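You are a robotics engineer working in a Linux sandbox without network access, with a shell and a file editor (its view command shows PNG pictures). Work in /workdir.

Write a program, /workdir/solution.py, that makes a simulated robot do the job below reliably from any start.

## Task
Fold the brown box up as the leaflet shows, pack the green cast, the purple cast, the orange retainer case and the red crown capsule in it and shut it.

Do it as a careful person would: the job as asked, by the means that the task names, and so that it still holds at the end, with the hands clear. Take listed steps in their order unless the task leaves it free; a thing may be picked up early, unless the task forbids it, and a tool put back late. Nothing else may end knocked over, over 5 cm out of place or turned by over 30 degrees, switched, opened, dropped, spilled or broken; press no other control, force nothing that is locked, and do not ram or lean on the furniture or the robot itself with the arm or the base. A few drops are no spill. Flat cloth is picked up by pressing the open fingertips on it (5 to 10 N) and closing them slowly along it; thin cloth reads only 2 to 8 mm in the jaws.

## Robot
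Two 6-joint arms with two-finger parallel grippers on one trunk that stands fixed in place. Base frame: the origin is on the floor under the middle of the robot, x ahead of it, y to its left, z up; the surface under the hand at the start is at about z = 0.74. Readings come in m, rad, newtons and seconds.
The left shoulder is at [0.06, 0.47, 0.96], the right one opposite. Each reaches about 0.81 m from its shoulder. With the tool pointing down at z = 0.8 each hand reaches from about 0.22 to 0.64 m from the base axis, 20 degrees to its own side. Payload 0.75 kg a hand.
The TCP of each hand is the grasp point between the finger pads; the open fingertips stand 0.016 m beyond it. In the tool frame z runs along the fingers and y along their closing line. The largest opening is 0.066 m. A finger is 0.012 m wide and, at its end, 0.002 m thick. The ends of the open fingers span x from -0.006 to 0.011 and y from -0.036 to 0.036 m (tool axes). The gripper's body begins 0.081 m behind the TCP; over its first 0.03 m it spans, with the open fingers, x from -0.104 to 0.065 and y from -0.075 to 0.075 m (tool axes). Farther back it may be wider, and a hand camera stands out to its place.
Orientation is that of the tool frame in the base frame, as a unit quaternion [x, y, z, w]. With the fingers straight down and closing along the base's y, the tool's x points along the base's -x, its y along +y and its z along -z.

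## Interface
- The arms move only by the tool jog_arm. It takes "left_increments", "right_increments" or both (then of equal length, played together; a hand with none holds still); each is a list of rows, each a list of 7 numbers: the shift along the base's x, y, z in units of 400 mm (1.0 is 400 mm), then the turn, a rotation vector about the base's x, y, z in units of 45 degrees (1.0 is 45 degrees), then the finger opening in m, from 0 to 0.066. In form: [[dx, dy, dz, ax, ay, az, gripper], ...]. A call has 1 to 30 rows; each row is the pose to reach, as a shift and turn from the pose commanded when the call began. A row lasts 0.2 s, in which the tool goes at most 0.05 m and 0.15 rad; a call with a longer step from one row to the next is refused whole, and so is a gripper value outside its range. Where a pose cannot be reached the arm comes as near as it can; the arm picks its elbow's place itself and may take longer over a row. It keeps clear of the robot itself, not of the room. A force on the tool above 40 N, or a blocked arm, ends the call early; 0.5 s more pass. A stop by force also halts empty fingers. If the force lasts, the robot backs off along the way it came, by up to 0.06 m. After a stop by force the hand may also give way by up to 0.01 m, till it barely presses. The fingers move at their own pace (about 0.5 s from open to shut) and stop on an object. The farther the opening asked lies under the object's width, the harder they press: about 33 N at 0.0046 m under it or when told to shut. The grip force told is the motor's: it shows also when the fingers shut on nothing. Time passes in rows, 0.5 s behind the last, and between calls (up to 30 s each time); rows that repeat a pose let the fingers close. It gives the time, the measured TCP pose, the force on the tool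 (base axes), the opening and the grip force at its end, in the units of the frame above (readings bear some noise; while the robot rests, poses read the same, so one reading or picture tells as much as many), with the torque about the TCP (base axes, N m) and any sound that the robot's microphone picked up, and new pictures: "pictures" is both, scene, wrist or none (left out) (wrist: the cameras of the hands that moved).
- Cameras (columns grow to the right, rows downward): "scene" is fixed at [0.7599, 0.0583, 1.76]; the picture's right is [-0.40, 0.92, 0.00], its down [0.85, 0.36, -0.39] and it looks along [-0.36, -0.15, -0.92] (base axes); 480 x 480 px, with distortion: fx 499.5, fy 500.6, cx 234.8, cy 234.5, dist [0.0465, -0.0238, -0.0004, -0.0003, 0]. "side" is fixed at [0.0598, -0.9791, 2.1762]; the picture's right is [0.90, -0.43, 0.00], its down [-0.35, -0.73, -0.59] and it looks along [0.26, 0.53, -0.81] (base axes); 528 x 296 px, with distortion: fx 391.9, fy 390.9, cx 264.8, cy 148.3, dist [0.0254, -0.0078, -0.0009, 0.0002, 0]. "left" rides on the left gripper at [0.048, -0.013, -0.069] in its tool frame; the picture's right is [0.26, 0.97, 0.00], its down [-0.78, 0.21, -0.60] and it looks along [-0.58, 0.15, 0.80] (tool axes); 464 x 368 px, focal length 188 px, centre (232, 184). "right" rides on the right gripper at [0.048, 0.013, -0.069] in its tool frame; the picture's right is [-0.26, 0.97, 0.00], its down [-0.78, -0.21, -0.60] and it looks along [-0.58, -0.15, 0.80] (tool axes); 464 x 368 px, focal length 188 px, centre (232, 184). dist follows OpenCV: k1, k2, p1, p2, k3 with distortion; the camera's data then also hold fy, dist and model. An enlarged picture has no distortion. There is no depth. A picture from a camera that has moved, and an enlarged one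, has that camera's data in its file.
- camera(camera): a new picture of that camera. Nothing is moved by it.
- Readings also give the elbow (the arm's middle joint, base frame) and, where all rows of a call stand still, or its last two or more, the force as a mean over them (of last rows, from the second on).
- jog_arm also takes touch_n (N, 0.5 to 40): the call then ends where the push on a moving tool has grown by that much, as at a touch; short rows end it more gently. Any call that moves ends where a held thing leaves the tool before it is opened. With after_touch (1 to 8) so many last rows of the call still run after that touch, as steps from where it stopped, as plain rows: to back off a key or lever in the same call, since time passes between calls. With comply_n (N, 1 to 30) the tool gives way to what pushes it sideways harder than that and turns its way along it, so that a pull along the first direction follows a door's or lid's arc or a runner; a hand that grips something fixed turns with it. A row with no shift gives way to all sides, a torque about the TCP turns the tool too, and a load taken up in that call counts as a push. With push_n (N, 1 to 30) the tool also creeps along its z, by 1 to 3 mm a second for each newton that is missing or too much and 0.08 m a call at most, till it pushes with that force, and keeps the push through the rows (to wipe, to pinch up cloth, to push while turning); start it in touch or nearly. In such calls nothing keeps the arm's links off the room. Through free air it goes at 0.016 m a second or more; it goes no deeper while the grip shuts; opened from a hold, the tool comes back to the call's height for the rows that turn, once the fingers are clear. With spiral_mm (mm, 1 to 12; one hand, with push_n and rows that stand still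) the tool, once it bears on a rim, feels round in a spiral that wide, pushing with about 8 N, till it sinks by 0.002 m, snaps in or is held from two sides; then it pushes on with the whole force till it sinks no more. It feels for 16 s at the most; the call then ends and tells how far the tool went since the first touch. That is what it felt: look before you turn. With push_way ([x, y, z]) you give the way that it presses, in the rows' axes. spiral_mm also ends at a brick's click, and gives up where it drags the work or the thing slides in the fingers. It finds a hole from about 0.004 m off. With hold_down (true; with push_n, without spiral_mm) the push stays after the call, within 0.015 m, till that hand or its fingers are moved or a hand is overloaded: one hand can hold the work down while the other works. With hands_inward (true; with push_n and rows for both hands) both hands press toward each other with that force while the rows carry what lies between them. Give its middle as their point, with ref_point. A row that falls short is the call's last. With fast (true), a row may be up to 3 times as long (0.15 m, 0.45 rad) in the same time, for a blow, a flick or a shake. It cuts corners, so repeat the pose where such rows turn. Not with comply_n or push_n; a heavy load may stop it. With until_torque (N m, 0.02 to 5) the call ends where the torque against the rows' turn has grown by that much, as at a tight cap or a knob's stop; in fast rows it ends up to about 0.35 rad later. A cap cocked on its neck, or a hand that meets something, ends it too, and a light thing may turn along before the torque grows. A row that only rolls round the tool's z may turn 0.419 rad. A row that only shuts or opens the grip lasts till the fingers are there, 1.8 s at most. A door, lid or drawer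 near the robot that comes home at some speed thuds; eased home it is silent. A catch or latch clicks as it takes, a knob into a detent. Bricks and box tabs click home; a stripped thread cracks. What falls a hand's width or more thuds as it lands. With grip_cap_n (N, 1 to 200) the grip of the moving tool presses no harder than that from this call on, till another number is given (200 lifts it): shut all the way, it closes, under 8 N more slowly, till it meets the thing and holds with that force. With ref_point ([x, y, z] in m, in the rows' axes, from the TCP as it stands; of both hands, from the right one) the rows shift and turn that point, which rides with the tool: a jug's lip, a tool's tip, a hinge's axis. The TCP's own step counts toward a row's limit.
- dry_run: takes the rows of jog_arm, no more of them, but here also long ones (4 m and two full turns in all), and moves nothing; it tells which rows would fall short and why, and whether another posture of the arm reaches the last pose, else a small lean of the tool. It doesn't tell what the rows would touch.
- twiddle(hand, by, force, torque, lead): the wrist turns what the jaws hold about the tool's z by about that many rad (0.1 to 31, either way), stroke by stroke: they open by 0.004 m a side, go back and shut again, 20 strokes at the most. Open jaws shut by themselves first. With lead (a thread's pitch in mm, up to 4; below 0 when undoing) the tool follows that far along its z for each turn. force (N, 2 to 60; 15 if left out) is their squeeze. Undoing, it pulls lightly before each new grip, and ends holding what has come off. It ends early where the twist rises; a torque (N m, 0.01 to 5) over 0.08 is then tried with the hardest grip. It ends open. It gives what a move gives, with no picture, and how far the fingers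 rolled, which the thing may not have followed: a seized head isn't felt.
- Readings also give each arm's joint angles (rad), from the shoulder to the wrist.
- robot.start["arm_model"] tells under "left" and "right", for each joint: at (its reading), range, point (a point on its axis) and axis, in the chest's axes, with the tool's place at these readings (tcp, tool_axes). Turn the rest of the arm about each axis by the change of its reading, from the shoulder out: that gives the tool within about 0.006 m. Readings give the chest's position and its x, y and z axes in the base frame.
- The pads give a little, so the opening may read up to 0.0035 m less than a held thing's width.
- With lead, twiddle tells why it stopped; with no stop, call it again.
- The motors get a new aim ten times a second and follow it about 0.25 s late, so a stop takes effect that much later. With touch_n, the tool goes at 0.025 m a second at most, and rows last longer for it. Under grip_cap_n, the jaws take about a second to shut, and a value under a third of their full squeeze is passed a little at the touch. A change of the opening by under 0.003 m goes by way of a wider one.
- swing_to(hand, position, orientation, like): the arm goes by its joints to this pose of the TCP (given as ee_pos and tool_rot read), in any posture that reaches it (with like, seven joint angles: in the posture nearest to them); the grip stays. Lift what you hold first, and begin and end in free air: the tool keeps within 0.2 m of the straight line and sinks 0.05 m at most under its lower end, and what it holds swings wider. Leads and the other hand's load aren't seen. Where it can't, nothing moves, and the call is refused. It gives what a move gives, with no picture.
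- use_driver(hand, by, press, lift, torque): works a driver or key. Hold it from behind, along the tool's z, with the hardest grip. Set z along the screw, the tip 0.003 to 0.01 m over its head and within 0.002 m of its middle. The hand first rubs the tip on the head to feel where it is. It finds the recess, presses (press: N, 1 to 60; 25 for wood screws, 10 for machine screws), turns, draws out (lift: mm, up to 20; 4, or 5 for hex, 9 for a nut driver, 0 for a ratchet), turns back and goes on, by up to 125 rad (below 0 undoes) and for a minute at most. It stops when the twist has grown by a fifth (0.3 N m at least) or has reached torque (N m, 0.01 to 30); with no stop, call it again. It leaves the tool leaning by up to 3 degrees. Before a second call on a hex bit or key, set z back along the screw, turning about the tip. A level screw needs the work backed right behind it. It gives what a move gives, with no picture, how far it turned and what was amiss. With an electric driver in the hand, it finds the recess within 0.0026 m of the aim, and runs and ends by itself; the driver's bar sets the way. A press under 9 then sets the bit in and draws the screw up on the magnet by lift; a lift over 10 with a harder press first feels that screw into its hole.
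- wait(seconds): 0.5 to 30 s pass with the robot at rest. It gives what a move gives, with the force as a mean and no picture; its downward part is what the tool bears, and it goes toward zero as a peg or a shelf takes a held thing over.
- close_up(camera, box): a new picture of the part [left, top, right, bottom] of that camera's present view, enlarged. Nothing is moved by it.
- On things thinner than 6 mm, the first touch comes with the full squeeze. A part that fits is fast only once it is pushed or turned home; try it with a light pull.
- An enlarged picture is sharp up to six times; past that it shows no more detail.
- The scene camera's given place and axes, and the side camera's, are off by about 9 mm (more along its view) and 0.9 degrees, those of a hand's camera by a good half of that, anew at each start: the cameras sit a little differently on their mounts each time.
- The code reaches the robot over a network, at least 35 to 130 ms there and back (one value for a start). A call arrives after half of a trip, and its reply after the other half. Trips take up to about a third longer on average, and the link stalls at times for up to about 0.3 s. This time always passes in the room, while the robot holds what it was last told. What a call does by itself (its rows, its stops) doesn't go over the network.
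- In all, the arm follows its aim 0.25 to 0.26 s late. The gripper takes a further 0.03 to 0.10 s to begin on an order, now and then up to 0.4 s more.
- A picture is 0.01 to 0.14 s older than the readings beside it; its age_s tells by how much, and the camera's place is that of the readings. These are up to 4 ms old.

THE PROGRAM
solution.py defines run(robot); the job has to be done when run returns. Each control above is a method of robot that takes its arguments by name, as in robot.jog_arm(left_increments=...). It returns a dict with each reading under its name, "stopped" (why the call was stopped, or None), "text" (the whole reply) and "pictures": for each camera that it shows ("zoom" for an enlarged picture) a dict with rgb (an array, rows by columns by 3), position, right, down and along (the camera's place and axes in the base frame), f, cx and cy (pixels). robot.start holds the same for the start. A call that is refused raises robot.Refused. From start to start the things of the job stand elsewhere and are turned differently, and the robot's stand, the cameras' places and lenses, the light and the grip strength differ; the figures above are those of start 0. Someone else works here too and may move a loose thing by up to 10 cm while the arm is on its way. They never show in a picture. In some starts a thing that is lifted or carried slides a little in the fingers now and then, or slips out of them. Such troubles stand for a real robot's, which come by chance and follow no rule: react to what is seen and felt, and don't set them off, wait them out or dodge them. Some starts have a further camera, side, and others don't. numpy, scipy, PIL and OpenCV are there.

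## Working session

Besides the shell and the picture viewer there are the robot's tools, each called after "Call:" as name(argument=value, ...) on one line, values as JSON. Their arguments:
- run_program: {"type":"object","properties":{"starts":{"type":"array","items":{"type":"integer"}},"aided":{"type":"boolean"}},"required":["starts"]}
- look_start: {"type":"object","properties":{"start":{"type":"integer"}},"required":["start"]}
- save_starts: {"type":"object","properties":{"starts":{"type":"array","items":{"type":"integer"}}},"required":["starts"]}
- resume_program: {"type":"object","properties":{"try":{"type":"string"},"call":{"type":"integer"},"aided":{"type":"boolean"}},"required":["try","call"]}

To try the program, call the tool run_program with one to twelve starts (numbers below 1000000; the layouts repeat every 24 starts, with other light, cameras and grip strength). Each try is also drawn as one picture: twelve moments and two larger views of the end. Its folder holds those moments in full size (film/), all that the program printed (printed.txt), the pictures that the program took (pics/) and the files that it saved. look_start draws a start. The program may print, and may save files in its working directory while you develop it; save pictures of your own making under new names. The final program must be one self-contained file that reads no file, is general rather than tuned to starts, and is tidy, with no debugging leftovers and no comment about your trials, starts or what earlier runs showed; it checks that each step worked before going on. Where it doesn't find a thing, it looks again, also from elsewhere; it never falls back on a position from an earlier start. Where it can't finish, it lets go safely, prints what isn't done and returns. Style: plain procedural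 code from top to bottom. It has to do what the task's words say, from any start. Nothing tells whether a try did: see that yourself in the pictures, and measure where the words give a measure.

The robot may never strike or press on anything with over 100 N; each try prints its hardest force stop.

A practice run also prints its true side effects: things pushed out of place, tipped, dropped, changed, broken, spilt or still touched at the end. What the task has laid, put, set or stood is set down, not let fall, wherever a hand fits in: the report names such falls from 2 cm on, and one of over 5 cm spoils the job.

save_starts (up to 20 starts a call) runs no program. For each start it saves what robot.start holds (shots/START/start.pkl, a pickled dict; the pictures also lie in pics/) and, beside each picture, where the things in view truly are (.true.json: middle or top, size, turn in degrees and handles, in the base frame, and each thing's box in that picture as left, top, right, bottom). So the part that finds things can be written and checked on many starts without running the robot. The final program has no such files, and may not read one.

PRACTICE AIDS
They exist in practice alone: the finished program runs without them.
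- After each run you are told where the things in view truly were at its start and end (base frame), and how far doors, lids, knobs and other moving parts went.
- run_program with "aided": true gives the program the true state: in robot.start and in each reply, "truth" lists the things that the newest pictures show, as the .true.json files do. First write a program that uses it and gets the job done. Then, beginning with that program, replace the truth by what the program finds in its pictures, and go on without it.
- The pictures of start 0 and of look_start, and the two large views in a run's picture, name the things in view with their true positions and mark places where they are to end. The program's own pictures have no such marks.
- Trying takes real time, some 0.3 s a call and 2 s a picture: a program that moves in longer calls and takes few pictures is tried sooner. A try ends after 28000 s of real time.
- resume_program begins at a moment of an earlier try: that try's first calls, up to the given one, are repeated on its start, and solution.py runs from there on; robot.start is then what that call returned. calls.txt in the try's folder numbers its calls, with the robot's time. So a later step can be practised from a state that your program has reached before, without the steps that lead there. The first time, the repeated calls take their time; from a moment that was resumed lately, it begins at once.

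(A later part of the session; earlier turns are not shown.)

```bash
cd /workdir && ls && wc -l src/*.py dev/*.py && cat src/a_arm.py src/b_box.py
```

```text
__pycache__
bak
dev
mk.sh
pics
runs
shots
solution.py
src
start0
tmp
  250 src/a_arm.py
   93 src/b_box.py
  235 src/c_see.py
   89 src/c_things.py
  201 src/d_hands.py
  139 src/e_find.py
  200 src/f_fold.py
   86 src/g_pack.py
   58 src/h_shut.py
   40 src/i_run.py
  213 dev/b_see_old.py
   45 dev/check.py
   50 dev/dev.py
   24 dev/fake.py
  112 dev/lib0.py
    9 dev/mont.py
    5 dev/sub.py
   10 dev/tail.py
   50 dev/trace.py
   49 dev/vis0.py
 1958 total
"""Fold a flat mailer blank into a box, pack four dental items in it and shut it."""
import cv2
import numpy as np
from scipy.optimize import least_squares
from scipy.spatial.transform import Rotation

HANDS = ("left", "right")
OPEN = 0.066
TABLE = 0.74
UP = np.array([0.0, 0.0, 1.0])

# What the program knows at present: the robot, its last reply, both arms and the box.
now = {}


class Trouble(Exception):
    """A step has not worked."""


def check(condition, complaint):
    if not condition:
        raise Trouble(complaint)


# ---------------------------------------------------------------- arm geometry
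# A pose is (point, axes). The point of a hand is midway between the ends of its fingers.

SHOULDER = {"left": np.array([0.06, 0.47, 0.96]), "right": np.array([0.06, -0.47, 0.96])}
UPPER, CRANK, FORE, WRIST = np.hypot(0.06, 0.3), np.arctan2(0.06, 0.3), 0.3, 0.2
TIP = np.array([0.003, 0.0, 0.016])
REACH = 0.597
STIFFNESS = np.array([170.0, 170.0, 250.0, 80.0, 80.0, 20.0])
FRICTION = np.array([0.003, 0.020, 0.008, 0.003, 0.004, 0.003])


def rx(degrees):
    c, s = np.cos(np.radians(degrees)), np.sin(np.radians(degrees))
    return np.array([[1, 0, 0], [0, c, -s], [0, s, c]])


def ry(degrees):
    c, s = np.cos(np.radians(degrees)), np.sin(np.radians(degrees))
    return np.array([[c, 0, s], [0, 1, 0], [-s, 0, c]])


def rz(degrees):
    c, s = np.cos(np.radians(degrees)), np.sin(np.radians(degrees))
    return np.array([[c, -s, 0], [s, c, 0], [0, 0, 1]])


def turn(vector):
    return Rotation.from_rotvec(vector).as_matrix()


def turn_between(first, second):
    return Rotation.from_matrix(second @ first.T).as_rotvec()


def aim(heading, tilt, roll):
    """Tool axes: pointing down, leant by tilt towards heading, closing line turned by roll."""
    return rz(heading) @ ry(-tilt) @ rz(roll - heading) @ np.diag([-1.0, 1.0, -1.0])


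def forward(hand, q):
    d = np.degrees(q)
    waist = rz(d[0])
    fore = waist @ ry(d[1] + d[2])
    axes = fore @ rz(d[3]) @ ry(d[4]) @ rz(d[5])
    wrist = SHOULDER[hand] + UPPER * (waist @ ry(d[1]))[:, 2] + FORE * fore[:, 2]
    return wrist + axes @ (TIP + WRIST * UP), axes


def wrist_offset(hand, pose):
    return pose[0] - pose[1] @ (TIP + WRIST * UP) - SHOULDER[hand]


def inverse(hand, pose):
    w = wrist_offset(hand, pose)
    bend = np.arccos(np.clip((w @ w - UPPER ** 2 - FORE ** 2) / (2 * UPPER * FORE), -1, 0.9995))
    waist = np.arctan2(w[1], w[0])
    lift = np.arctan2(np.hypot(w[0], w[1]), w[2])
    lift -= np.arctan2(FORE * np.sin(bend), UPPER + FORE * np.cos(bend))
    m = (rz(np.degrees(waist)) @ ry(np.degrees(lift + bend))).T @ pose[1]
    return np.array([waist, lift, bend, np.arctan2(m[1, 2], m[0, 2]),
                     np.arccos(np.clip(m[2, 2], -1, 1)), np.arctan2(m[2, 1], -m[2, 0])])


def reachable(hand, pose, margin=0.0):
    q = inverse(hand, pose)
    return (np.linalg.norm(wrist_offset(hand, pose)) < REACH - margin
            and q[1] < 1.39 and q[4] < 2.17 - 5 * margin and abs(q[5]) < 3.0)


def jacobian(hand, q):
    point = forward(hand, q)[0]
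    return np.stack([(forward(hand, q + 1e-5 * e)[0] - point) / 1e-5 for e in np.eye(6)], 1)


def sag(q):
    """How far each joint hangs beyond its command."""
    return np.array([0, 0.010 + 0.022 * np.sin(q[1]), 0.007, 0, 0, 0])


# ---------------------------------------------------------------- motion

def read_pose(hand):
    axes = Rotation.from_quat(now["reply"][hand + "_tool_rot"]).as_matrix()
    return np.array(now["reply"][hand + "_ee_pos"]) + axes @ TIP, axes


def read_joints(hand):
    return inverse(hand, read_pose(hand))


def where(hand):
    """The hand's pose with the calibrated joint offsets taken into account."""
    return forward(hand, read_joints(hand) + now[hand]["offset"])


def between(start, end, step=0.035, count=None):
    spin = turn_between(start[1], end[1])
    length = max(np.linalg.norm(end[0] - start[0]) / step, np.linalg.norm(spin) / min(0.11, 8 * step))
    count = count or max(1, int(np.ceil(length)))
    return [(start[0] + (end[0] - start[0]) * t, turn(spin * t) @ start[1])
            for t in np.arange(1, count + 1) / count]


def through(hand, poses, step=0.035):
    """Rows from where the hand is through the given poses."""
    path, last = [], where(hand)
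    for pose in poses:
        path += between(last, pose, step)
        last = pose
    return path


def commands(hand, path, force):
    """Poses to command so that the soft, sticky joints follow the path and exert the force."""
    wanted = np.array([read_joints(hand)] + [inverse(hand, pose) - now[hand]["offset"] for pose in path])
    way, anchor, result = np.zeros(6), wanted[0].copy(), []
    for i, q in enumerate(wanted[1:]):
        moved = np.abs(q - anchor) > 0.0015
        way[moved], anchor[moved] = np.sign(q - anchor)[moved], q[moved]
        torque = jacobian(hand, q).T @ force[i]
        drag = np.where(np.abs(torque) > 0.5, np.sign(torque), way) if not way.any() else way
        result.append(forward(hand, q - sag(q) + FRICTION * drag + torque / STIFFNESS))
    return result


def send(orders, grips, **options):
    """Play commanded poses, in as many calls as they need."""
    rows = {hand: [now[hand]["command"]] for hand in orders}
    widths = {hand: [] for hand in orders}
    for i in range(max(map(len, orders.values()))):
        goals = {hand: poses[min(i, len(poses) - 1)] for hand, poses in orders.items()}
        count = 1 + int(max(max(np.linalg.norm(goal[0] - rows[hand][-1][0]) / 0.046,
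                                np.linalg.norm(turn_between(rows[hand][-1][1], goal[1])) / 0.14)
                            for hand, goal in goals.items()))
        for hand, goal in goals.items():
            rows[hand] += between(rows[hand][-1], goal, count=count)
            widths[hand] += [grips[hand][min(i, len(grips[hand]) - 1)]] * count
    for first in range(0, max(map(len, widths.values())), 30):
        arguments = {}
        for hand in orders:
            origin, axes = now[hand]["command"]
            part = list(zip(rows[hand][first + 1:first + 31], widths[hand][first:]))
            arguments[hand + "_increments"] = [
                np.r_[(p - r @ TIP - origin + axes @ TIP) / 0.4,
                      turn_between(axes, r) / (np.pi / 4), width].tolist() for (p, r), width in part]
            now[hand]["command"], now[hand]["grip"] = part[-1]
        now["reply"] = now["robot"].jog_arm(**arguments, **options)
        stopped = now["reply"]["stopped"] or ""
        if stopped or "out of reach" in now["reply"]["text"]:
            for hand in HANDS:
                if hand in orders or hand in stopped:
                    q = read_joints(hand)
                    share = 1 if "force" in stopped else 0.4
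                    now[hand].update(command=forward(hand, q - share * sag(q)), sure=False)
            return False
    return True


def follow(paths, grips=None, forces=None, rest=0, **options):
    """Move one hand or both along paths of poses."""
    orders, widths = {}, {}
    for hand, path in paths.items():
        check(all(reachable(hand, pose, -0.004) for pose in path), "a pose is out of the %s hand's reach" % hand)
        force = np.broadcast_to((forces or {}).get(hand, np.zeros(3)), (len(path), 3))
        orders[hand] = commands(hand, path, force)
        orders[hand] += orders[hand][-1:] * rest
        widths[hand] = np.atleast_1d((grips or {}).get(hand, now[hand]["grip"])).tolist()
    return send(orders, widths, **options)


def move(hand, poses, step=0.035, width=None, force=None, **options):
    return follow({hand: through(hand, poses, step)}, None if width is None else {hand: width},
                  None if force is None else {hand: force}, **options)


def ease(hand, force):
    """Stay in place with just this force, so that the joints' friction holds the hand."""
    q = read_joints(hand)
    order = forward(hand, q - sag(q) + jacobian(hand, q).T @ force / STIFFNESS)
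    send({hand: [order] * 2}, {hand: [now[hand]["grip"]]})


def grip(hand, width, cap=200):
    """Open or shut the fingers where the hand is; gives the opening that they come to."""
    send({hand: [now[hand]["command"]] * 2}, {hand: [width]}, grip_cap_n=cap)
    return opening(hand)


def opening(hand):
    return now["reply"][hand + "_gripper_width"]


def pause(seconds):
    now["reply"] = now["robot"].wait(seconds=seconds)


def swing(hand, pose):
    """Go by the joints to a pose in free air; this also makes the commanded pose known."""
    q = inverse(hand, pose)
    like = np.r_[q[0], q[1] - CRANK, 0, q[2] + CRANK, q[3:]]
    like[[0, 4, 6]] *= 1 if hand == "right" else -1
    now["reply"] = now["robot"].swing_to(
        hand=hand, position=(pose[0] - pose[1] @ TIP).tolist(),
        orientation=Rotation.from_matrix(pose[1]).as_quat().tolist(), like=like.tolist())
    now[hand].update(command=pose, sure=True)


def park_pose(hand):
    side = 1 if hand == "left" else -1
    return np.array([0.27, 0.42 * side, 0.98]), aim(0, 0, 0)


def begin(robot):
    now.update(robot=robot, reply=robot.start, angles={}, box=np.array([0.4, 0.0, 0.0]),
               scene={"picture": dict(robot.start["pictures"]["scene"], camera="scene")})
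    for hand in HANDS:
        point, axes = read_pose(hand)
        lens, lens_axes = given_pose(robot.start["pictures"][hand])
        now[hand] = {"command": (point, axes), "sure": False, "grip": min(opening(hand), OPEN), "press": 0,
                     "lens": (axes.T @ (lens - point), axes.T @ lens_axes)}
    forget_calibration()


def forget_calibration():
    for camera in HANDS + ("scene",):
        now[camera].update(offset=np.zeros(6), mount=np.zeros(6))

# ---------------------------------------------------------------- the box
# Box axes: x across the base, y from the front wall to the lid, z up from the table.
# The near side is at -x and the far side at +x. Angles are 0 when flat and 90 when shut.

CARD = 0.003
PANELS = {}
SIDES = {-1: "near", 1: "far"}


def add_panel(name, parent, pivot, axis, corners):
    """A convex piece of card; pivot and corners are millimetres on the flat blank."""
    corners = cv2.convexHull(np.array(corners, "f4"))[:, 0].astype(float) / 1000
    points, tangents, normals, limits = [], [], [-UP, UP], [0, CARD]
    for a, b in zip(corners, np.roll(corners, -1, 0)):
        length = np.linalg.norm(b - a)
        along = (b - a) / length
        normals.append([along[1], -along[0], 0])
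        limits.append(along[1] * a[0] - along[0] * a[1])
        for s in np.arange(0.003, length - 0.002, 0.004) if length > 0.009 else []:
            points += [[*(a + along * s), 0], [*(a + along * s), CARD]]
            tangents += [[*along, 0]] * 2
    PANELS[name] = {"parent": parent, "pivot": np.r_[np.array(pivot) / 1000, CARD / 2], "axis": np.r_[axis, 0],
                    "corners": corners, "points": np.reshape(points, (-1, 3)),
                    "tangents": np.reshape(tangents, (-1, 3)), "normals": np.array(normals), "limits": np.array(limits)}


def both(corners):
    return corners + [(-x, y) for x, y in corners]


add_panel("base", None, (0, 0), (1, 0), both([(91.5, 81.6), (91.5, -81.6)]))
add_panel("front wall", "base", (0, -81.6), (-1, 0), both([(93, -81.6), (93, -126.5)]))
add_panel("wall top", "front wall", (0, -126.5), (-1, 0), both([(89.2, -126.5), (89.2, -133.3)]))
add_panel("inner wall", "wall top", (0, -133.3), (-1, 0), both([(89.2, -133.3), (86, -177)]))
add_panel("back wall", "base", (0, 81.6), (1, 0), both([(92, 81.6), (92, 126.5)]))
add_panel("lid", "back wall", (0, 126.5), (1, 0), both([(87.8, 126.5), (87.8, 281)]))
add_panel("flap", "lid", (0, 280.3), (1, 0), both([(82.8, 280.3), (70.9, 318.2)]))
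for sign, word in SIDES.items():
    for title, holder, hinge, way, shape in (
            ("side", "base", (91.5, 0), (0, -sign), [(91.5, 79.4), (136.7, 79.4), (136.7, -79.4), (91.5, -79.4)]),
            ("front ear", word + " side", (0, -78.2), (-1, 0),
             [(94.7, -78.2), (135, -78.2), (135, -117.5), (124.9, -137.4), (94.7, -137.4)]),
            ("back ear", word + " side", (0, 78.2), (1, 0),
             [(94.8, 78.2), (135, 78.2), (135, 111.2), (124.9, 131), (94.8, 131)]),
            ("wing", "lid", (86.7, 0), (0, -sign),
             [(86.7, 133), (94.8, 135.4), (102.1, 139.7), (110, 148.3), (117, 159.4), (124.4, 173.8),
              (124.4, 260), (86.7, 275)]),
            ("tab", "inner wall", (0, -177), (-1, 0), [(32.8, -177), (34.6, -180), (66.3, -180), (67.9, -177)])):
        add_panel(word + " " + title, holder, (sign * hinge[0], hinge[1]), way, [(sign * x, y) for x, y in shape])


def box_pose(place=None):
    x, y, yaw = now["box"] if place is None else place
    return np.array([x, y, TABLE]), rz(np.degrees(yaw))


def at(x, y, z):
    """A point given in box axes, in the base frame."""
    origin, axes = box_pose()
    return origin + axes @ np.array([x, y, z])


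def panel_poses(place=None, angles=None):
    """For each panel, the pose that carries its points on the flat blank to where they are."""
    angles = {**now["angles"], **(angles or {})}
    poses = {None: box_pose(place)}
    for name, panel in PANELS.items():
        origin, axes = poses[panel["parent"]]
        bent = axes @ turn(np.radians(angles.get(name, 0)) * panel["axis"])
        poses[name] = origin + (axes - bent) @ panel["pivot"], bent
    del poses[None]
    return poses


def cast_rays(poses, eye, targets):
    """How far along its way to each target a ray meets the box (1 is at the target), and on which face."""
    nearest, faces = np.full(len(targets), np.inf), np.full(len(targets), -1)
    for i, (name, (origin, axes)) in enumerate(poses.items()):
        normals = PANELS[name]["normals"] @ axes.T
        speed = (targets - eye) @ normals.T
        share = (PANELS[name]["limits"] - normals @ (eye - origin)) / np.where(speed == 0, 1e-12, speed)
        entries = np.where(speed < 0, share, 0)
        enter, leave = entries.max(1), np.where(speed >= 0, share, np.inf).min(1)
        hit = (enter < leave) & (enter < nearest)
        nearest[hit], faces[hit] = enter[hit], 16 * i + entries.argmax(1)[hit]
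    return nearest, faces


def edge_points(poses, key="points"):
    """Samples along all edges of all panels, or the edges' directions there."""
    return np.vstack([PANELS[name][key] @ axes.T + origin * (key == "points") for name, (origin, axes) in poses.items()])
```

```bash
cd /workdir && cat src/c_see.py src/d_hands.py
```

```text
# ---------------------------------------------------------------- pictures

def given_pose(picture):
    axes = np.stack([picture["right"], picture["down"], picture["along"]], 1)
    return np.array(picture["position"], float), Rotation.from_matrix(axes).as_matrix()


def take(camera, box=None):
    """A new picture, with what is needed to tell where it was taken from."""
    robot = now["robot"]
    reply = robot.close_up(camera=camera, box=box) if box else robot.camera(camera=camera)
    picture = dict(reply["pictures"]["zoom" if box else camera], camera=camera)
    picture["smooth"] = cv2.GaussianBlur(picture["rgb"].astype("f4"), (0, 0), 0.7)
    if camera in HANDS:
        point, axes = read_pose(camera)
        lens, lens_axes = given_pose(picture)
        nominal = now[camera]["lens"]
        axes = lens_axes @ nominal[1].T
        picture["joints"] = inverse(camera, (lens - axes @ nominal[0], axes))
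    return picture


def camera_pose(picture, offset=None, mount=None):
    """Where the camera truly was, by the calibration."""
    camera = picture["camera"]
    mount = now[camera]["mount"] if mount is None else mount
    if camera not in HANDS:
        point, axes = given_pose(picture)
        return point + mount[:3], turn(mount[3:]) @ axes
    offset = now[camera]["offset"] if offset is None else offset
    point, axes = forward(camera, picture["joints"] + offset)
    lens, lens_axes = now[camera]["lens"]
    return point + axes @ (lens + mount[:3]), axes @ turn(mount[3:]) @ lens_axes


def project(picture, pose, points):
    """Pixels and depths of points."""
    d = (np.atleast_2d(points) - pose[0]) @ pose[1]
    x, y = (d[:, :2] / np.maximum(d[:, 2:], 1e-3)).T
    if picture.get("dist") is not None:
        k = picture["dist"]
        r = np.minimum(x * x + y * y, 1.0)
        gain = 1 + k[0] * r + k[1] * r * r + k[4] * r ** 3
        x, y = (x * gain + 2 * k[2] * x * y + k[3] * (r + 2 * x * x),
                y * gain + 2 * k[3] * x * y + k[2] * (r + 2 * y * y))
    pixels = np.c_[picture["cx"] + picture["f"] * x, picture["cy"] + picture.get("fy", picture["f"]) * y]
    return pixels, d[:, 2]


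def colours_at(picture, pixels):
    pixels = np.clip(pixels, -1e4, 1e4).astype("f4")
    return cv2.remap(picture["smooth"], pixels[..., 0], pixels[..., 1], cv2.INTER_LINEAR)


def from_above(picture, xs, ys, z):
    """The picture as a map of the level z; rows run along x and columns along y."""
    x, y = np.meshgrid(xs, ys, indexing="ij")
    pixels, depth = project(picture, camera_pose(picture), np.c_[x.ravel(), y.ravel(), np.full(x.size, z)])
    pixels[depth < 0.02] = -10
    return colours_at(picture, pixels.reshape(*x.shape, 2))


def redness(colours):
    return np.log((colours[..., 0] + 4) / (colours[..., 2] + 4))


def outline(picture, pose, poses):
    """The edge samples that stand against the background in a picture: numbers, pixels, outward ways."""
    points, tangents = edge_points(poses), edge_points(poses, "tangents")
    height, width = picture["rgb"].shape[:2]
    pixels, depth = project(picture, pose, points)
    numbers = np.nonzero((depth > 0.03) & (pixels > 4).all(1) & (pixels < [width - 5, height - 5]).all(1))[0]
    points, tangents, pixels = points[numbers], tangents[numbers], pixels[numbers]
    aside = np.cross(points - pose[0], tangents)
    aside *= (depth[numbers] / picture["f"] / (np.linalg.norm(aside, axis=1) + 1e-9))[:, None]
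    free = [cast_rays(poses, pose[0], points + shift * aside)[1] < 0 for shift in (0.02, -0.02, 5, -5)]
    good = (free[0] & free[2] & ~free[1]) | (free[1] & free[3] & ~free[0])
    along = project(picture, pose, points + 1e-3 * tangents)[0] - pixels
    across = np.c_[-along[:, 1], along[:, 0]] / (np.linalg.norm(along, axis=1, keepdims=True) + 1e-12)
    across *= np.sign(((project(picture, pose, points + aside)[0] - pixels) * across).sum(1) * (free[0] - 0.5))[:, None]
    return numbers[good], pixels[good], across[good]


def find_edges(picture, pose, poses, reach):
    """Look across the expected outline, reach pixels either way, for the step from card to table."""
    numbers, pixels, across = outline(picture, pose, poses)
    if not len(numbers):
        return numbers, pixels, across
    steps, k = np.arange(-reach - 4, reach + 4.01, 0.5), 8
    line, along = pixels[:, None] + across[:, None] * steps[:, None], across[:, None, ::-1] * [1, -1]
    profile = sum(colours_at(picture, line + shift * along) for shift in (-1, 0, 1)) / 3
    red, blue, bright = redness(profile), profile[..., 2], profile[..., 0]
    valid = (bright[:, :-2 * k] > 45) & (bright[:, 2 * k:] > 70) & (red[:, :-2 * k] - red[:, 2 * k:] > 0.12)
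    rise = blue[:, k + 1:1 - k] - blue[:, k - 1:-k - 1]
    best = np.where(valid, rise, 0).argmax(1)
    rows = np.arange(len(best))
    good = valid[rows, best] & (rise[rows, best] > 4) & (best > 0) & (best < rise.shape[1] - 1)
    best = np.clip(best, 1, rise.shape[1] - 2)
    a, b, c = (rise[rows, best + i] for i in (-1, 0, 1))
    shift = steps[k:-k][best] + 0.5 * np.clip(0.5 * (a - c) / (a - 2 * b + c - 1e-6), -1, 1)
    return numbers[good], (pixels + across * shift[:, None])[good], across[good]


def edge_errors(picture, pose, points, edges):
    numbers, pixels, across = edges
    return ((project(picture, pose, points[numbers])[0] - pixels) * across).sum(1)


def match_box(picture, guess, span):
    """Search the table for the box's outline, turned by up to span degrees from a guess; gives match and place."""
    cell, eye = 0.004, camera_pose(picture)[0]
    xs, ys = np.arange(-0.05, 0.9, cell), np.arange(-0.6, 0.65, cell)
    colours = from_above(picture, xs, ys, TABLE)
    bright = colours[..., 0] > 0.3 * np.percentile(colours[..., 0], 97)
    table = np.median(redness(colours)[colours[..., 2] > np.percentile(colours[..., 2], 93)])
    brown = (np.clip((redness(colours) - table - 0.15) / 0.15, 0, 1) * bright).astype("f4")
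    best, half = (-1, None), 90
    for yaw in guess[2] + np.radians(np.arange(-span, span + 1, 3.0)):
        shape = np.zeros((2 * half + 1, 2 * half + 1), "f4")
        for name, (origin, axes) in panel_poses((*guess[:2], yaw)).items():
            corners = PANELS[name]["corners"] @ axes[:, :2].T + origin
            corners += (corners - eye) * (corners[:, 2:] - TABLE) / (eye[2] - corners[:, 2:])
            corners = (corners[:, :2] - guess[:2]) / cell + half
            cv2.fillPoly(shape, [np.round(corners[:, ::-1] * 16).astype("i4")], 1, shift=4)
        weights = 2 * shape - cv2.dilate(shape, np.ones((11, 11)))
        score = cv2.filter2D(brown, -1, weights / shape.sum(), borderType=cv2.BORDER_CONSTANT)
        i, j = np.unravel_index(score.argmax(), score.shape)
        if score[i, j] > best[0]:
            best = (score[i, j], np.array([xs[i], ys[j], yaw]))
    return best


def fingertip_corners(hand):
    """The two corners of the open fingers that the hand's camera sees best, in the tool's axes."""
    return np.array([[0.006, side * 0.033, -0.0015] for side in (-1, 1)])


def find_fingertips(hand):
    """Pixels of the fingertip corners; the background has to be bright."""
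    plain, found = take(hand), []
    expected = project(plain, now[hand]["lens"], fingertip_corners(hand))[0]
    for (u, v), inward in zip(expected, (1, -1)):
        picture = take(hand, [int(u - 40), int(v - 32), int(u + 40), int(v + 32)])
        red = picture["smooth"][..., 0]
        dark = red < 0.5 * (np.percentile(red, 8) + np.percentile(red, 70))
        count, labels, stats, _ = cv2.connectedComponentsWithStats(dark.astype("u1"))
        rows, columns = np.nonzero(labels == 1 + stats[1:, cv2.CC_STAT_AREA].argmax())
        i = np.argmax(inward * (0.8 if (inward > 0) == (hand == "left") else 0.25) * columns - rows)
        ray = np.array([columns[i] - picture["cx"], rows[i] - picture["cy"]]) / picture["f"]
        found.append(ray * plain["f"] + [plain["cx"], plain["cy"]])
    return plain, np.array(found)


def calibrate(pictures, tips, reaches):
    """Fit the blank's place, the joints' offsets and the cameras' mounts to pictures of the flat blank."""
    cameras = sorted({picture["camera"] for picture in pictures})
    spread = np.concatenate([[0.05, 0.05, 0.1]] + [
        [0.02, 0.012, 0.012, 0.05, 0.03, 0.03] + [0.004] * 3 + [0.007] * 3 if camera in HANDS
        else [1e-4] * 6 + [0.008] * 3 + [0.012] * 3 for camera in cameras])
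    x = np.concatenate([now["box"]] + [np.r_[now[c]["offset"], now[c]["mount"]] for c in cameras])
    usual = np.r_[now["box"], np.zeros(len(x) - 3)]

    def pose_of(picture, x):
        part = x[3 + 12 * cameras.index(picture["camera"]):]
        return camera_pose(picture, part[:6], part[6:12])

    def errors(x, edges):
        points = edge_points(panel_poses(x[:3]))
        result = [edge_errors(picture, pose_of(picture, x), points, found) for picture, found in zip(pictures, edges)]
        for hand, (picture, pixels) in tips.items():
            mount, (lens, lens_axes) = x[9 + 12 * cameras.index(hand):], now[hand]["lens"]
            seen = project(picture, (lens + mount[:3], turn(mount[3:6]) @ lens_axes), fingertip_corners(hand))[0]
            result += [(seen - pixels).ravel() / 2] * 40
        return np.concatenate(result + [(x - usual) / spread * 0.3] * 20)

    for reach in reaches:
        edges = [find_edges(picture, pose_of(picture, x), panel_poses(x[:3]), reach) for picture in pictures]
        fit = least_squares(errors, x, loss="cauchy", f_scale=reach / 4, x_scale=spread, args=(edges,), max_nfev=12)
        x = fit.x
    now["box"] = x[:3].copy()
    for i, camera in enumerate(cameras):
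        now[camera]["offset"], now[camera]["mount"] = x[3 + 12 * i:9 + 12 * i], x[9 + 12 * i:15 + 12 * i]
    counts = [len(found[0]) for found in edges]
    return [(np.abs(part) < 1.2).sum() for part in np.split(fit.fun, np.cumsum(counts))[:-1]]


def track(pictures, loose=(), reaches=(14, 8, 4, 3)):
    """Fit the box's place and the angles of the loose panels to pictures; gives the edge samples that agree."""
    cameras = [camera_pose(picture) for picture in pictures]
    x = usual = np.r_[now["box"], [now["angles"].get(name, 0) for name in loose]]
    spread = np.array([0.01, 0.01, 0.05] + [15] * len(loose))

    def errors(x, edges):
        points = edge_points(panel_poses(x[:3], dict(zip(loose, x[3:]))))
        return np.concatenate([edge_errors(picture, pose, points, found)
                               for picture, pose, found in zip(pictures, cameras, edges)] + [(x - usual) / spread])

    for reach in reaches:
        poses = panel_poses(x[:3], dict(zip(loose, x[3:])))
        edges = [find_edges(picture, pose, poses, reach) for picture, pose in zip(pictures, cameras)]
        fit = least_squares(errors, x, loss="cauchy", f_scale=reach / 3, x_scale=spread, args=(edges,), max_nfev=10)
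        x = fit.x
    now["box"] = x[:3].copy()
    now["angles"].update(zip(loose, x[3:]))
    owners = np.concatenate([[name] * len(panel["points"]) for name, panel in PANELS.items()])
    owners = owners[np.concatenate([found[0] for found in edges])][np.abs(fit.fun[:-len(x)]) < 1.5]
    return {name: int((owners == name).sum()) for name in PANELS}


def find_angle(pictures, name, candidates):
    """Try angles of one hinge and keep the one whose outline agrees best with the pictures."""
    scores = np.zeros(len(candidates))
    for picture in pictures:
        pose = camera_pose(picture)
        for i, angle in enumerate(candidates):
            poses = panel_poses(angles={name: angle})
            edges = find_edges(picture, pose, poses, 4)
            scores[i] += np.exp(-(edge_errors(picture, pose, edge_points(poses), edges) / 3) ** 2).sum()
    now["angles"][name] = float(candidates[scores.argmax()])
    return now["angles"][name]


def close_view(middle, radius):
    """An enlarged picture of a place from the scene camera."""
    plain = now["scene"]["picture"]
    pixels, depth = project(plain, camera_pose(plain), middle)
    size = plain["rgb"].shape[1::-1]
    half = int(min(radius * plain["f"] / depth[0], min(size) / 2))
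    u, v = np.clip(pixels[0], half, np.array(size) - half).astype(int)
    return take("scene", [int(u - half), int(v - half), int(u + half), int(v + half)])


def overview():
    return close_view(at(0, 0.07, 0), 0.27)


# ---------------------------------------------------------------- what the hands do
# Points and tool axes given to these functions are in box axes; poses are in the base frame.

def placed(point, axes):
    return at(*point), box_pose()[1] @ axes


def in_box(point):
    origin, axes = box_pose()
    return axes.T @ (point - origin)


def raised(pose, height):
    return pose[0] + height * UP, pose[1]


def backed(pose, distance):
    return pose[0] - distance * pose[1][:, 2], pose[1]


def within_reach(hand, pose):
    """The pose, drawn towards the shoulder if it lies too far."""
    w = wrist_offset(hand, pose)
    return pose[0] - w * max(0, 1 - (REACH - 0.015) / np.linalg.norm(w)), pose[1]


def lean_for(hand, point):
    """Tool axes that lean away from the shoulder as far as the point needs."""
    reach = at(*point) - SHOULDER[hand]
    heading = np.degrees(np.arctan2(reach[1], reach[0]))
    tilt = np.degrees(np.arcsin(np.clip((np.hypot(*reach[:2]) - 0.56) / 0.216, 0.3, 0.7)))
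    return box_pose()[1].T @ aim(heading, tilt, heading)


def travel(hand, pose, width, height=0.09):
    """Go up to a safe height, across, and down to the pose."""
    over = [within_reach(hand, raised(p, max(0, TABLE + height - p[0][2]))) for p in (where(hand), pose)]
    if not now[hand]["sure"]:
        move(hand, over[:1], 0.025)
        swing(hand, read_pose(hand))
    first = through(hand, over[:1], 0.025)
    path = first + between(*over) + between(over[1], pose, 0.025)
    follow({hand: path}, {hand: [now[hand]["grip"]] * len(first) + [width]})


def press(hand, point, axes, force):
    """Hold the card down with the shut fingers."""
    pose = placed(np.add(point, [0, 0, 0.006 * np.sqrt(1 - axes[2, 2] ** 2)]), axes)
    travel(hand, raised(pose, 0.01), 0.0)
    move(hand, [pose], 0.004)
    now[hand]["press"] = force
    follow({hand: [where(hand)] * 3}, forces={hand: np.outer([0.4, 0.7, 1], -force * UP)}, rest=1)


def release(hand):
    """Take the load off a hand before opening and lifting it, so that the box stays where it is."""
    pose, force, now[hand]["press"] = where(hand), now[hand]["press"], 0
    pinching = now[hand]["grip"] == 0 and opening(hand) > 0.0008
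    rows = between(pose, within_reach(hand, backed(pose, 0.05) if pinching else raised(pose, 0.03)), 0.012)
    path = [pose] * (6 if pinching else 3) + rows
    widths = [now[hand]["grip"]] * 3 + [min(OPEN, opening(hand) + 0.025) if pinching else now[hand]["grip"]]
    follow({hand: path}, {hand: widths}, {hand: np.outer(np.r_[0.6, 0.3, np.zeros(len(path) - 2)], -force * UP)})


def park(hand):
    """Let go, and take the hand out of the way over the top of the box."""
    if now[hand]["press"] or (now[hand]["grip"] == 0 and opening(hand) > 0.0008):
        release(hand)
    if np.linalg.norm(where(hand)[0] - park_pose(hand)[0]) > 0.03 or not now[hand]["sure"]:
        points = edge_points(panel_poses())
        passed = points[:, 1] < where(hand)[0][1] + 0.03 if hand == "right" else points[:, 1] > where(hand)[0][1] - 0.1
        travel(hand, park_pose(hand), OPEN, points[passed, 2].max(initial=TABLE + 0.04) + 0.05 - TABLE)


def drag(goal, contacts):
    """Drag the box to a new place with the hands pressing on it."""
    for hand, point in contacts.items():
        press(hand, point, lean_for(hand, point), 11)
    start = now["box"].copy()
    held = {hand: (in_box(where(hand)[0]), where(hand)[1]) for hand in contacts}
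    count = 2 + int(np.abs((goal - start) * [1, 1, 0.15]).max() / 0.008)
    poses = [box_pose(start + (goal - start) * t) for t in np.arange(1, count + 1) / count]
    paths = {hand: [(origin + turned @ point, axes) for origin, turned in poses]
             for hand, (point, axes) in held.items()}
    for pull in (5, 7, 9, 11):
        forces = {}
        for hand, path in paths.items():
            ways = np.diff([where(hand)[0]] + [point for point, _ in path], axis=0) * [1, 1, 0]
            forces[hand] = pull * ways / (np.linalg.norm(ways, axis=1, keepdims=True) + 1e-4) - 11 * UP
        follow(paths, forces=forces)
        paths = {hand: between(where(hand), path[-1], 0.005) for hand, path in paths.items()
                 if np.linalg.norm((where(hand)[0] - path[-1][0])[:2]) > 0.004}
        if not paths:
            break
    now["box"] = goal.copy()
    for hand in contacts:
        ease(hand, -8 * UP)
        now[hand]["press"] = 8
    for hand in contacts:
        release(hand)


def fingertip(hand, way):
    """Where the inner corner of the finger on the tool's +y (way 1) or -y (way -1) side is."""
    point, axes = where(hand)
    return in_box(point + axes[:, 1] * way * opening(hand) / 2)


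def finger_at(point, axes, way, width):
    return placed(point - axes[:, 1] * way * width / 2, axes)


def polar(point, hinge):
    """Angle and radius of a point about a hinge: a point on it, the way at 0 degrees and the way at 90."""
    out, up = (point - hinge[0]) @ hinge[1], (point - hinge[0]) @ hinge[2]
    return (np.degrees(np.arctan2(up, out)) + 60) % 360 - 60, np.hypot(out, up)


def on_arc(hinge, angle, radius):
    return hinge[0] + radius * (np.cos(np.radians(angle)) * hinge[1] + np.sin(np.radians(angle)) * hinge[2])


def catch_edge(hand, hinge, radius, axes):
    """Set the outer finger on the table beside an edge and slide it against the edge, or under it."""
    edge, outward = on_arc(hinge, 0, radius), hinge[1]
    travel(hand, finger_at(edge + 0.009 * outward + 0.016 * UP, axes, -1, OPEN), OPEN)
    move(hand, [finger_at(edge + 0.008 * outward, axes, -1, OPEN)], 0.004, force=-3 * UP)
    start = fingertip(hand, -1)
    end = start - outward * ((start - edge) @ outward + 0.001)
    move(hand, [finger_at(end, axes, -1, OPEN)], 0.003, force=-10 * box_pose()[1] @ outward - 7 * UP, rest=1)
    return polar(fingertip(hand, -1), hinge)


def sweep(hand, hinge, stages):
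    """Lead the outer fingertip round a hinge; gives its angle and radius.

    A stage is the angle, the radius, the tool's axes, and the forces towards the hinge and round it.
    """
    path, forces, way = [], [], np.sign(stages[0][2][:, 1] @ hinge[1])
    for (a0, r0, axes0, *f0), (a1, r1, axes1, *f1) in zip(stages, stages[1:]):
        spin, length = turn_between(axes0, axes1), np.hypot(np.radians(a1 - a0) * r1, r1 - r0)
        count = 1 + int(max(length / (0.004 + r1 / 60), np.linalg.norm(spin) / 0.06))
        for t in np.arange(1, count + 1) / count:
            angle, (inward, onward) = a0 + (a1 - a0) * t, np.add(f0, np.subtract(f1, f0) * t)
            path.append(finger_at(on_arc(hinge, angle, r0 + (r1 - r0) * t), turn(spin * t) @ axes0, way, opening(hand)))
            forces.append(box_pose()[1] @ (on_arc(hinge, angle + 90, onward) - on_arc(hinge, angle, inward)))
    follow({hand: path}, forces={hand: np.array(forces)})
    return polar(fingertip(hand, way), hinge)


def bend(hand, hinge, stages):
    """Sweep, push on until the last angle is reached, and stay there so that the crease sets."""
    goal, radius, axes, inward, onward = stages[-1]
    angle = sweep(hand, hinge, stages)[0]
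    for _ in range(3):
        if angle > goal - 2.5:
            break
        onward += min(2.5, 0.7 + 0.2 * (goal - angle))
        angle = sweep(hand, hinge, [(angle, radius, axes, inward, onward), (goal, radius, axes, inward, onward)])[0]
    ease(hand, box_pose()[1] @ (on_arc(hinge, angle + 90, 0.75 * onward) - hinge[0]))
    pause(14)


def lead(hand, stages):
    """Lead the inner fingertip along straight lines; a stage is its place, the tool's axes, opening and force."""
    path, widths, forces = [], [], []
    for first, second in zip(stages, stages[1:]):
        rows = between(first[:2], second[:2], 0.005)
        for t, (point, axes) in zip(np.arange(1, len(rows) + 1) / len(rows), rows):
            widths.append(first[2] + (second[2] - first[2]) * t)
            path.append(finger_at(point, axes, 1, widths[-1]))
            forces.append(box_pose()[1] @ (first[3] + (second[3] - first[3]) * t))
    follow({hand: path}, {hand: widths}, {hand: np.array(forces)})


def pinch(hand, pose, width, height=0.09):
    """Come along a panel from beyond its edge and shut the fingers on it."""
    travel(hand, backed(pose, 0.048), width, height)
    move(hand, [pose], 0.012)
    follow({hand: [pose] * 3}, {hand: 0.0}, grip_cap_n=200)
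    check_pinch(hand)


def check_pinch(hand):
    check(0.0008 < opening(hand) < 0.014, "the %s hand has no hold of the card" % hand)


def on_panel(name, point, along, angles=None):
    """The pose of a hand that pinches a panel, from its point and its fingers' way on the flat blank."""
    origin, axes = panel_poses(angles=angles)[name]
    along = along / np.linalg.norm(along)
    return origin + axes @ np.r_[point, CARD / 2], axes @ np.stack([np.cross(-UP, along), -UP, along], 1)


def spread(stages, count):
    """Rows of values that run evenly through the stages."""
    stages = np.array(stages, float)
    steps = np.linspace(0, len(stages) - 1, count * (len(stages) - 1) + 1)[1:]
    return np.stack([np.interp(steps, np.arange(len(stages)), column) for column in stages.T], 1)
```

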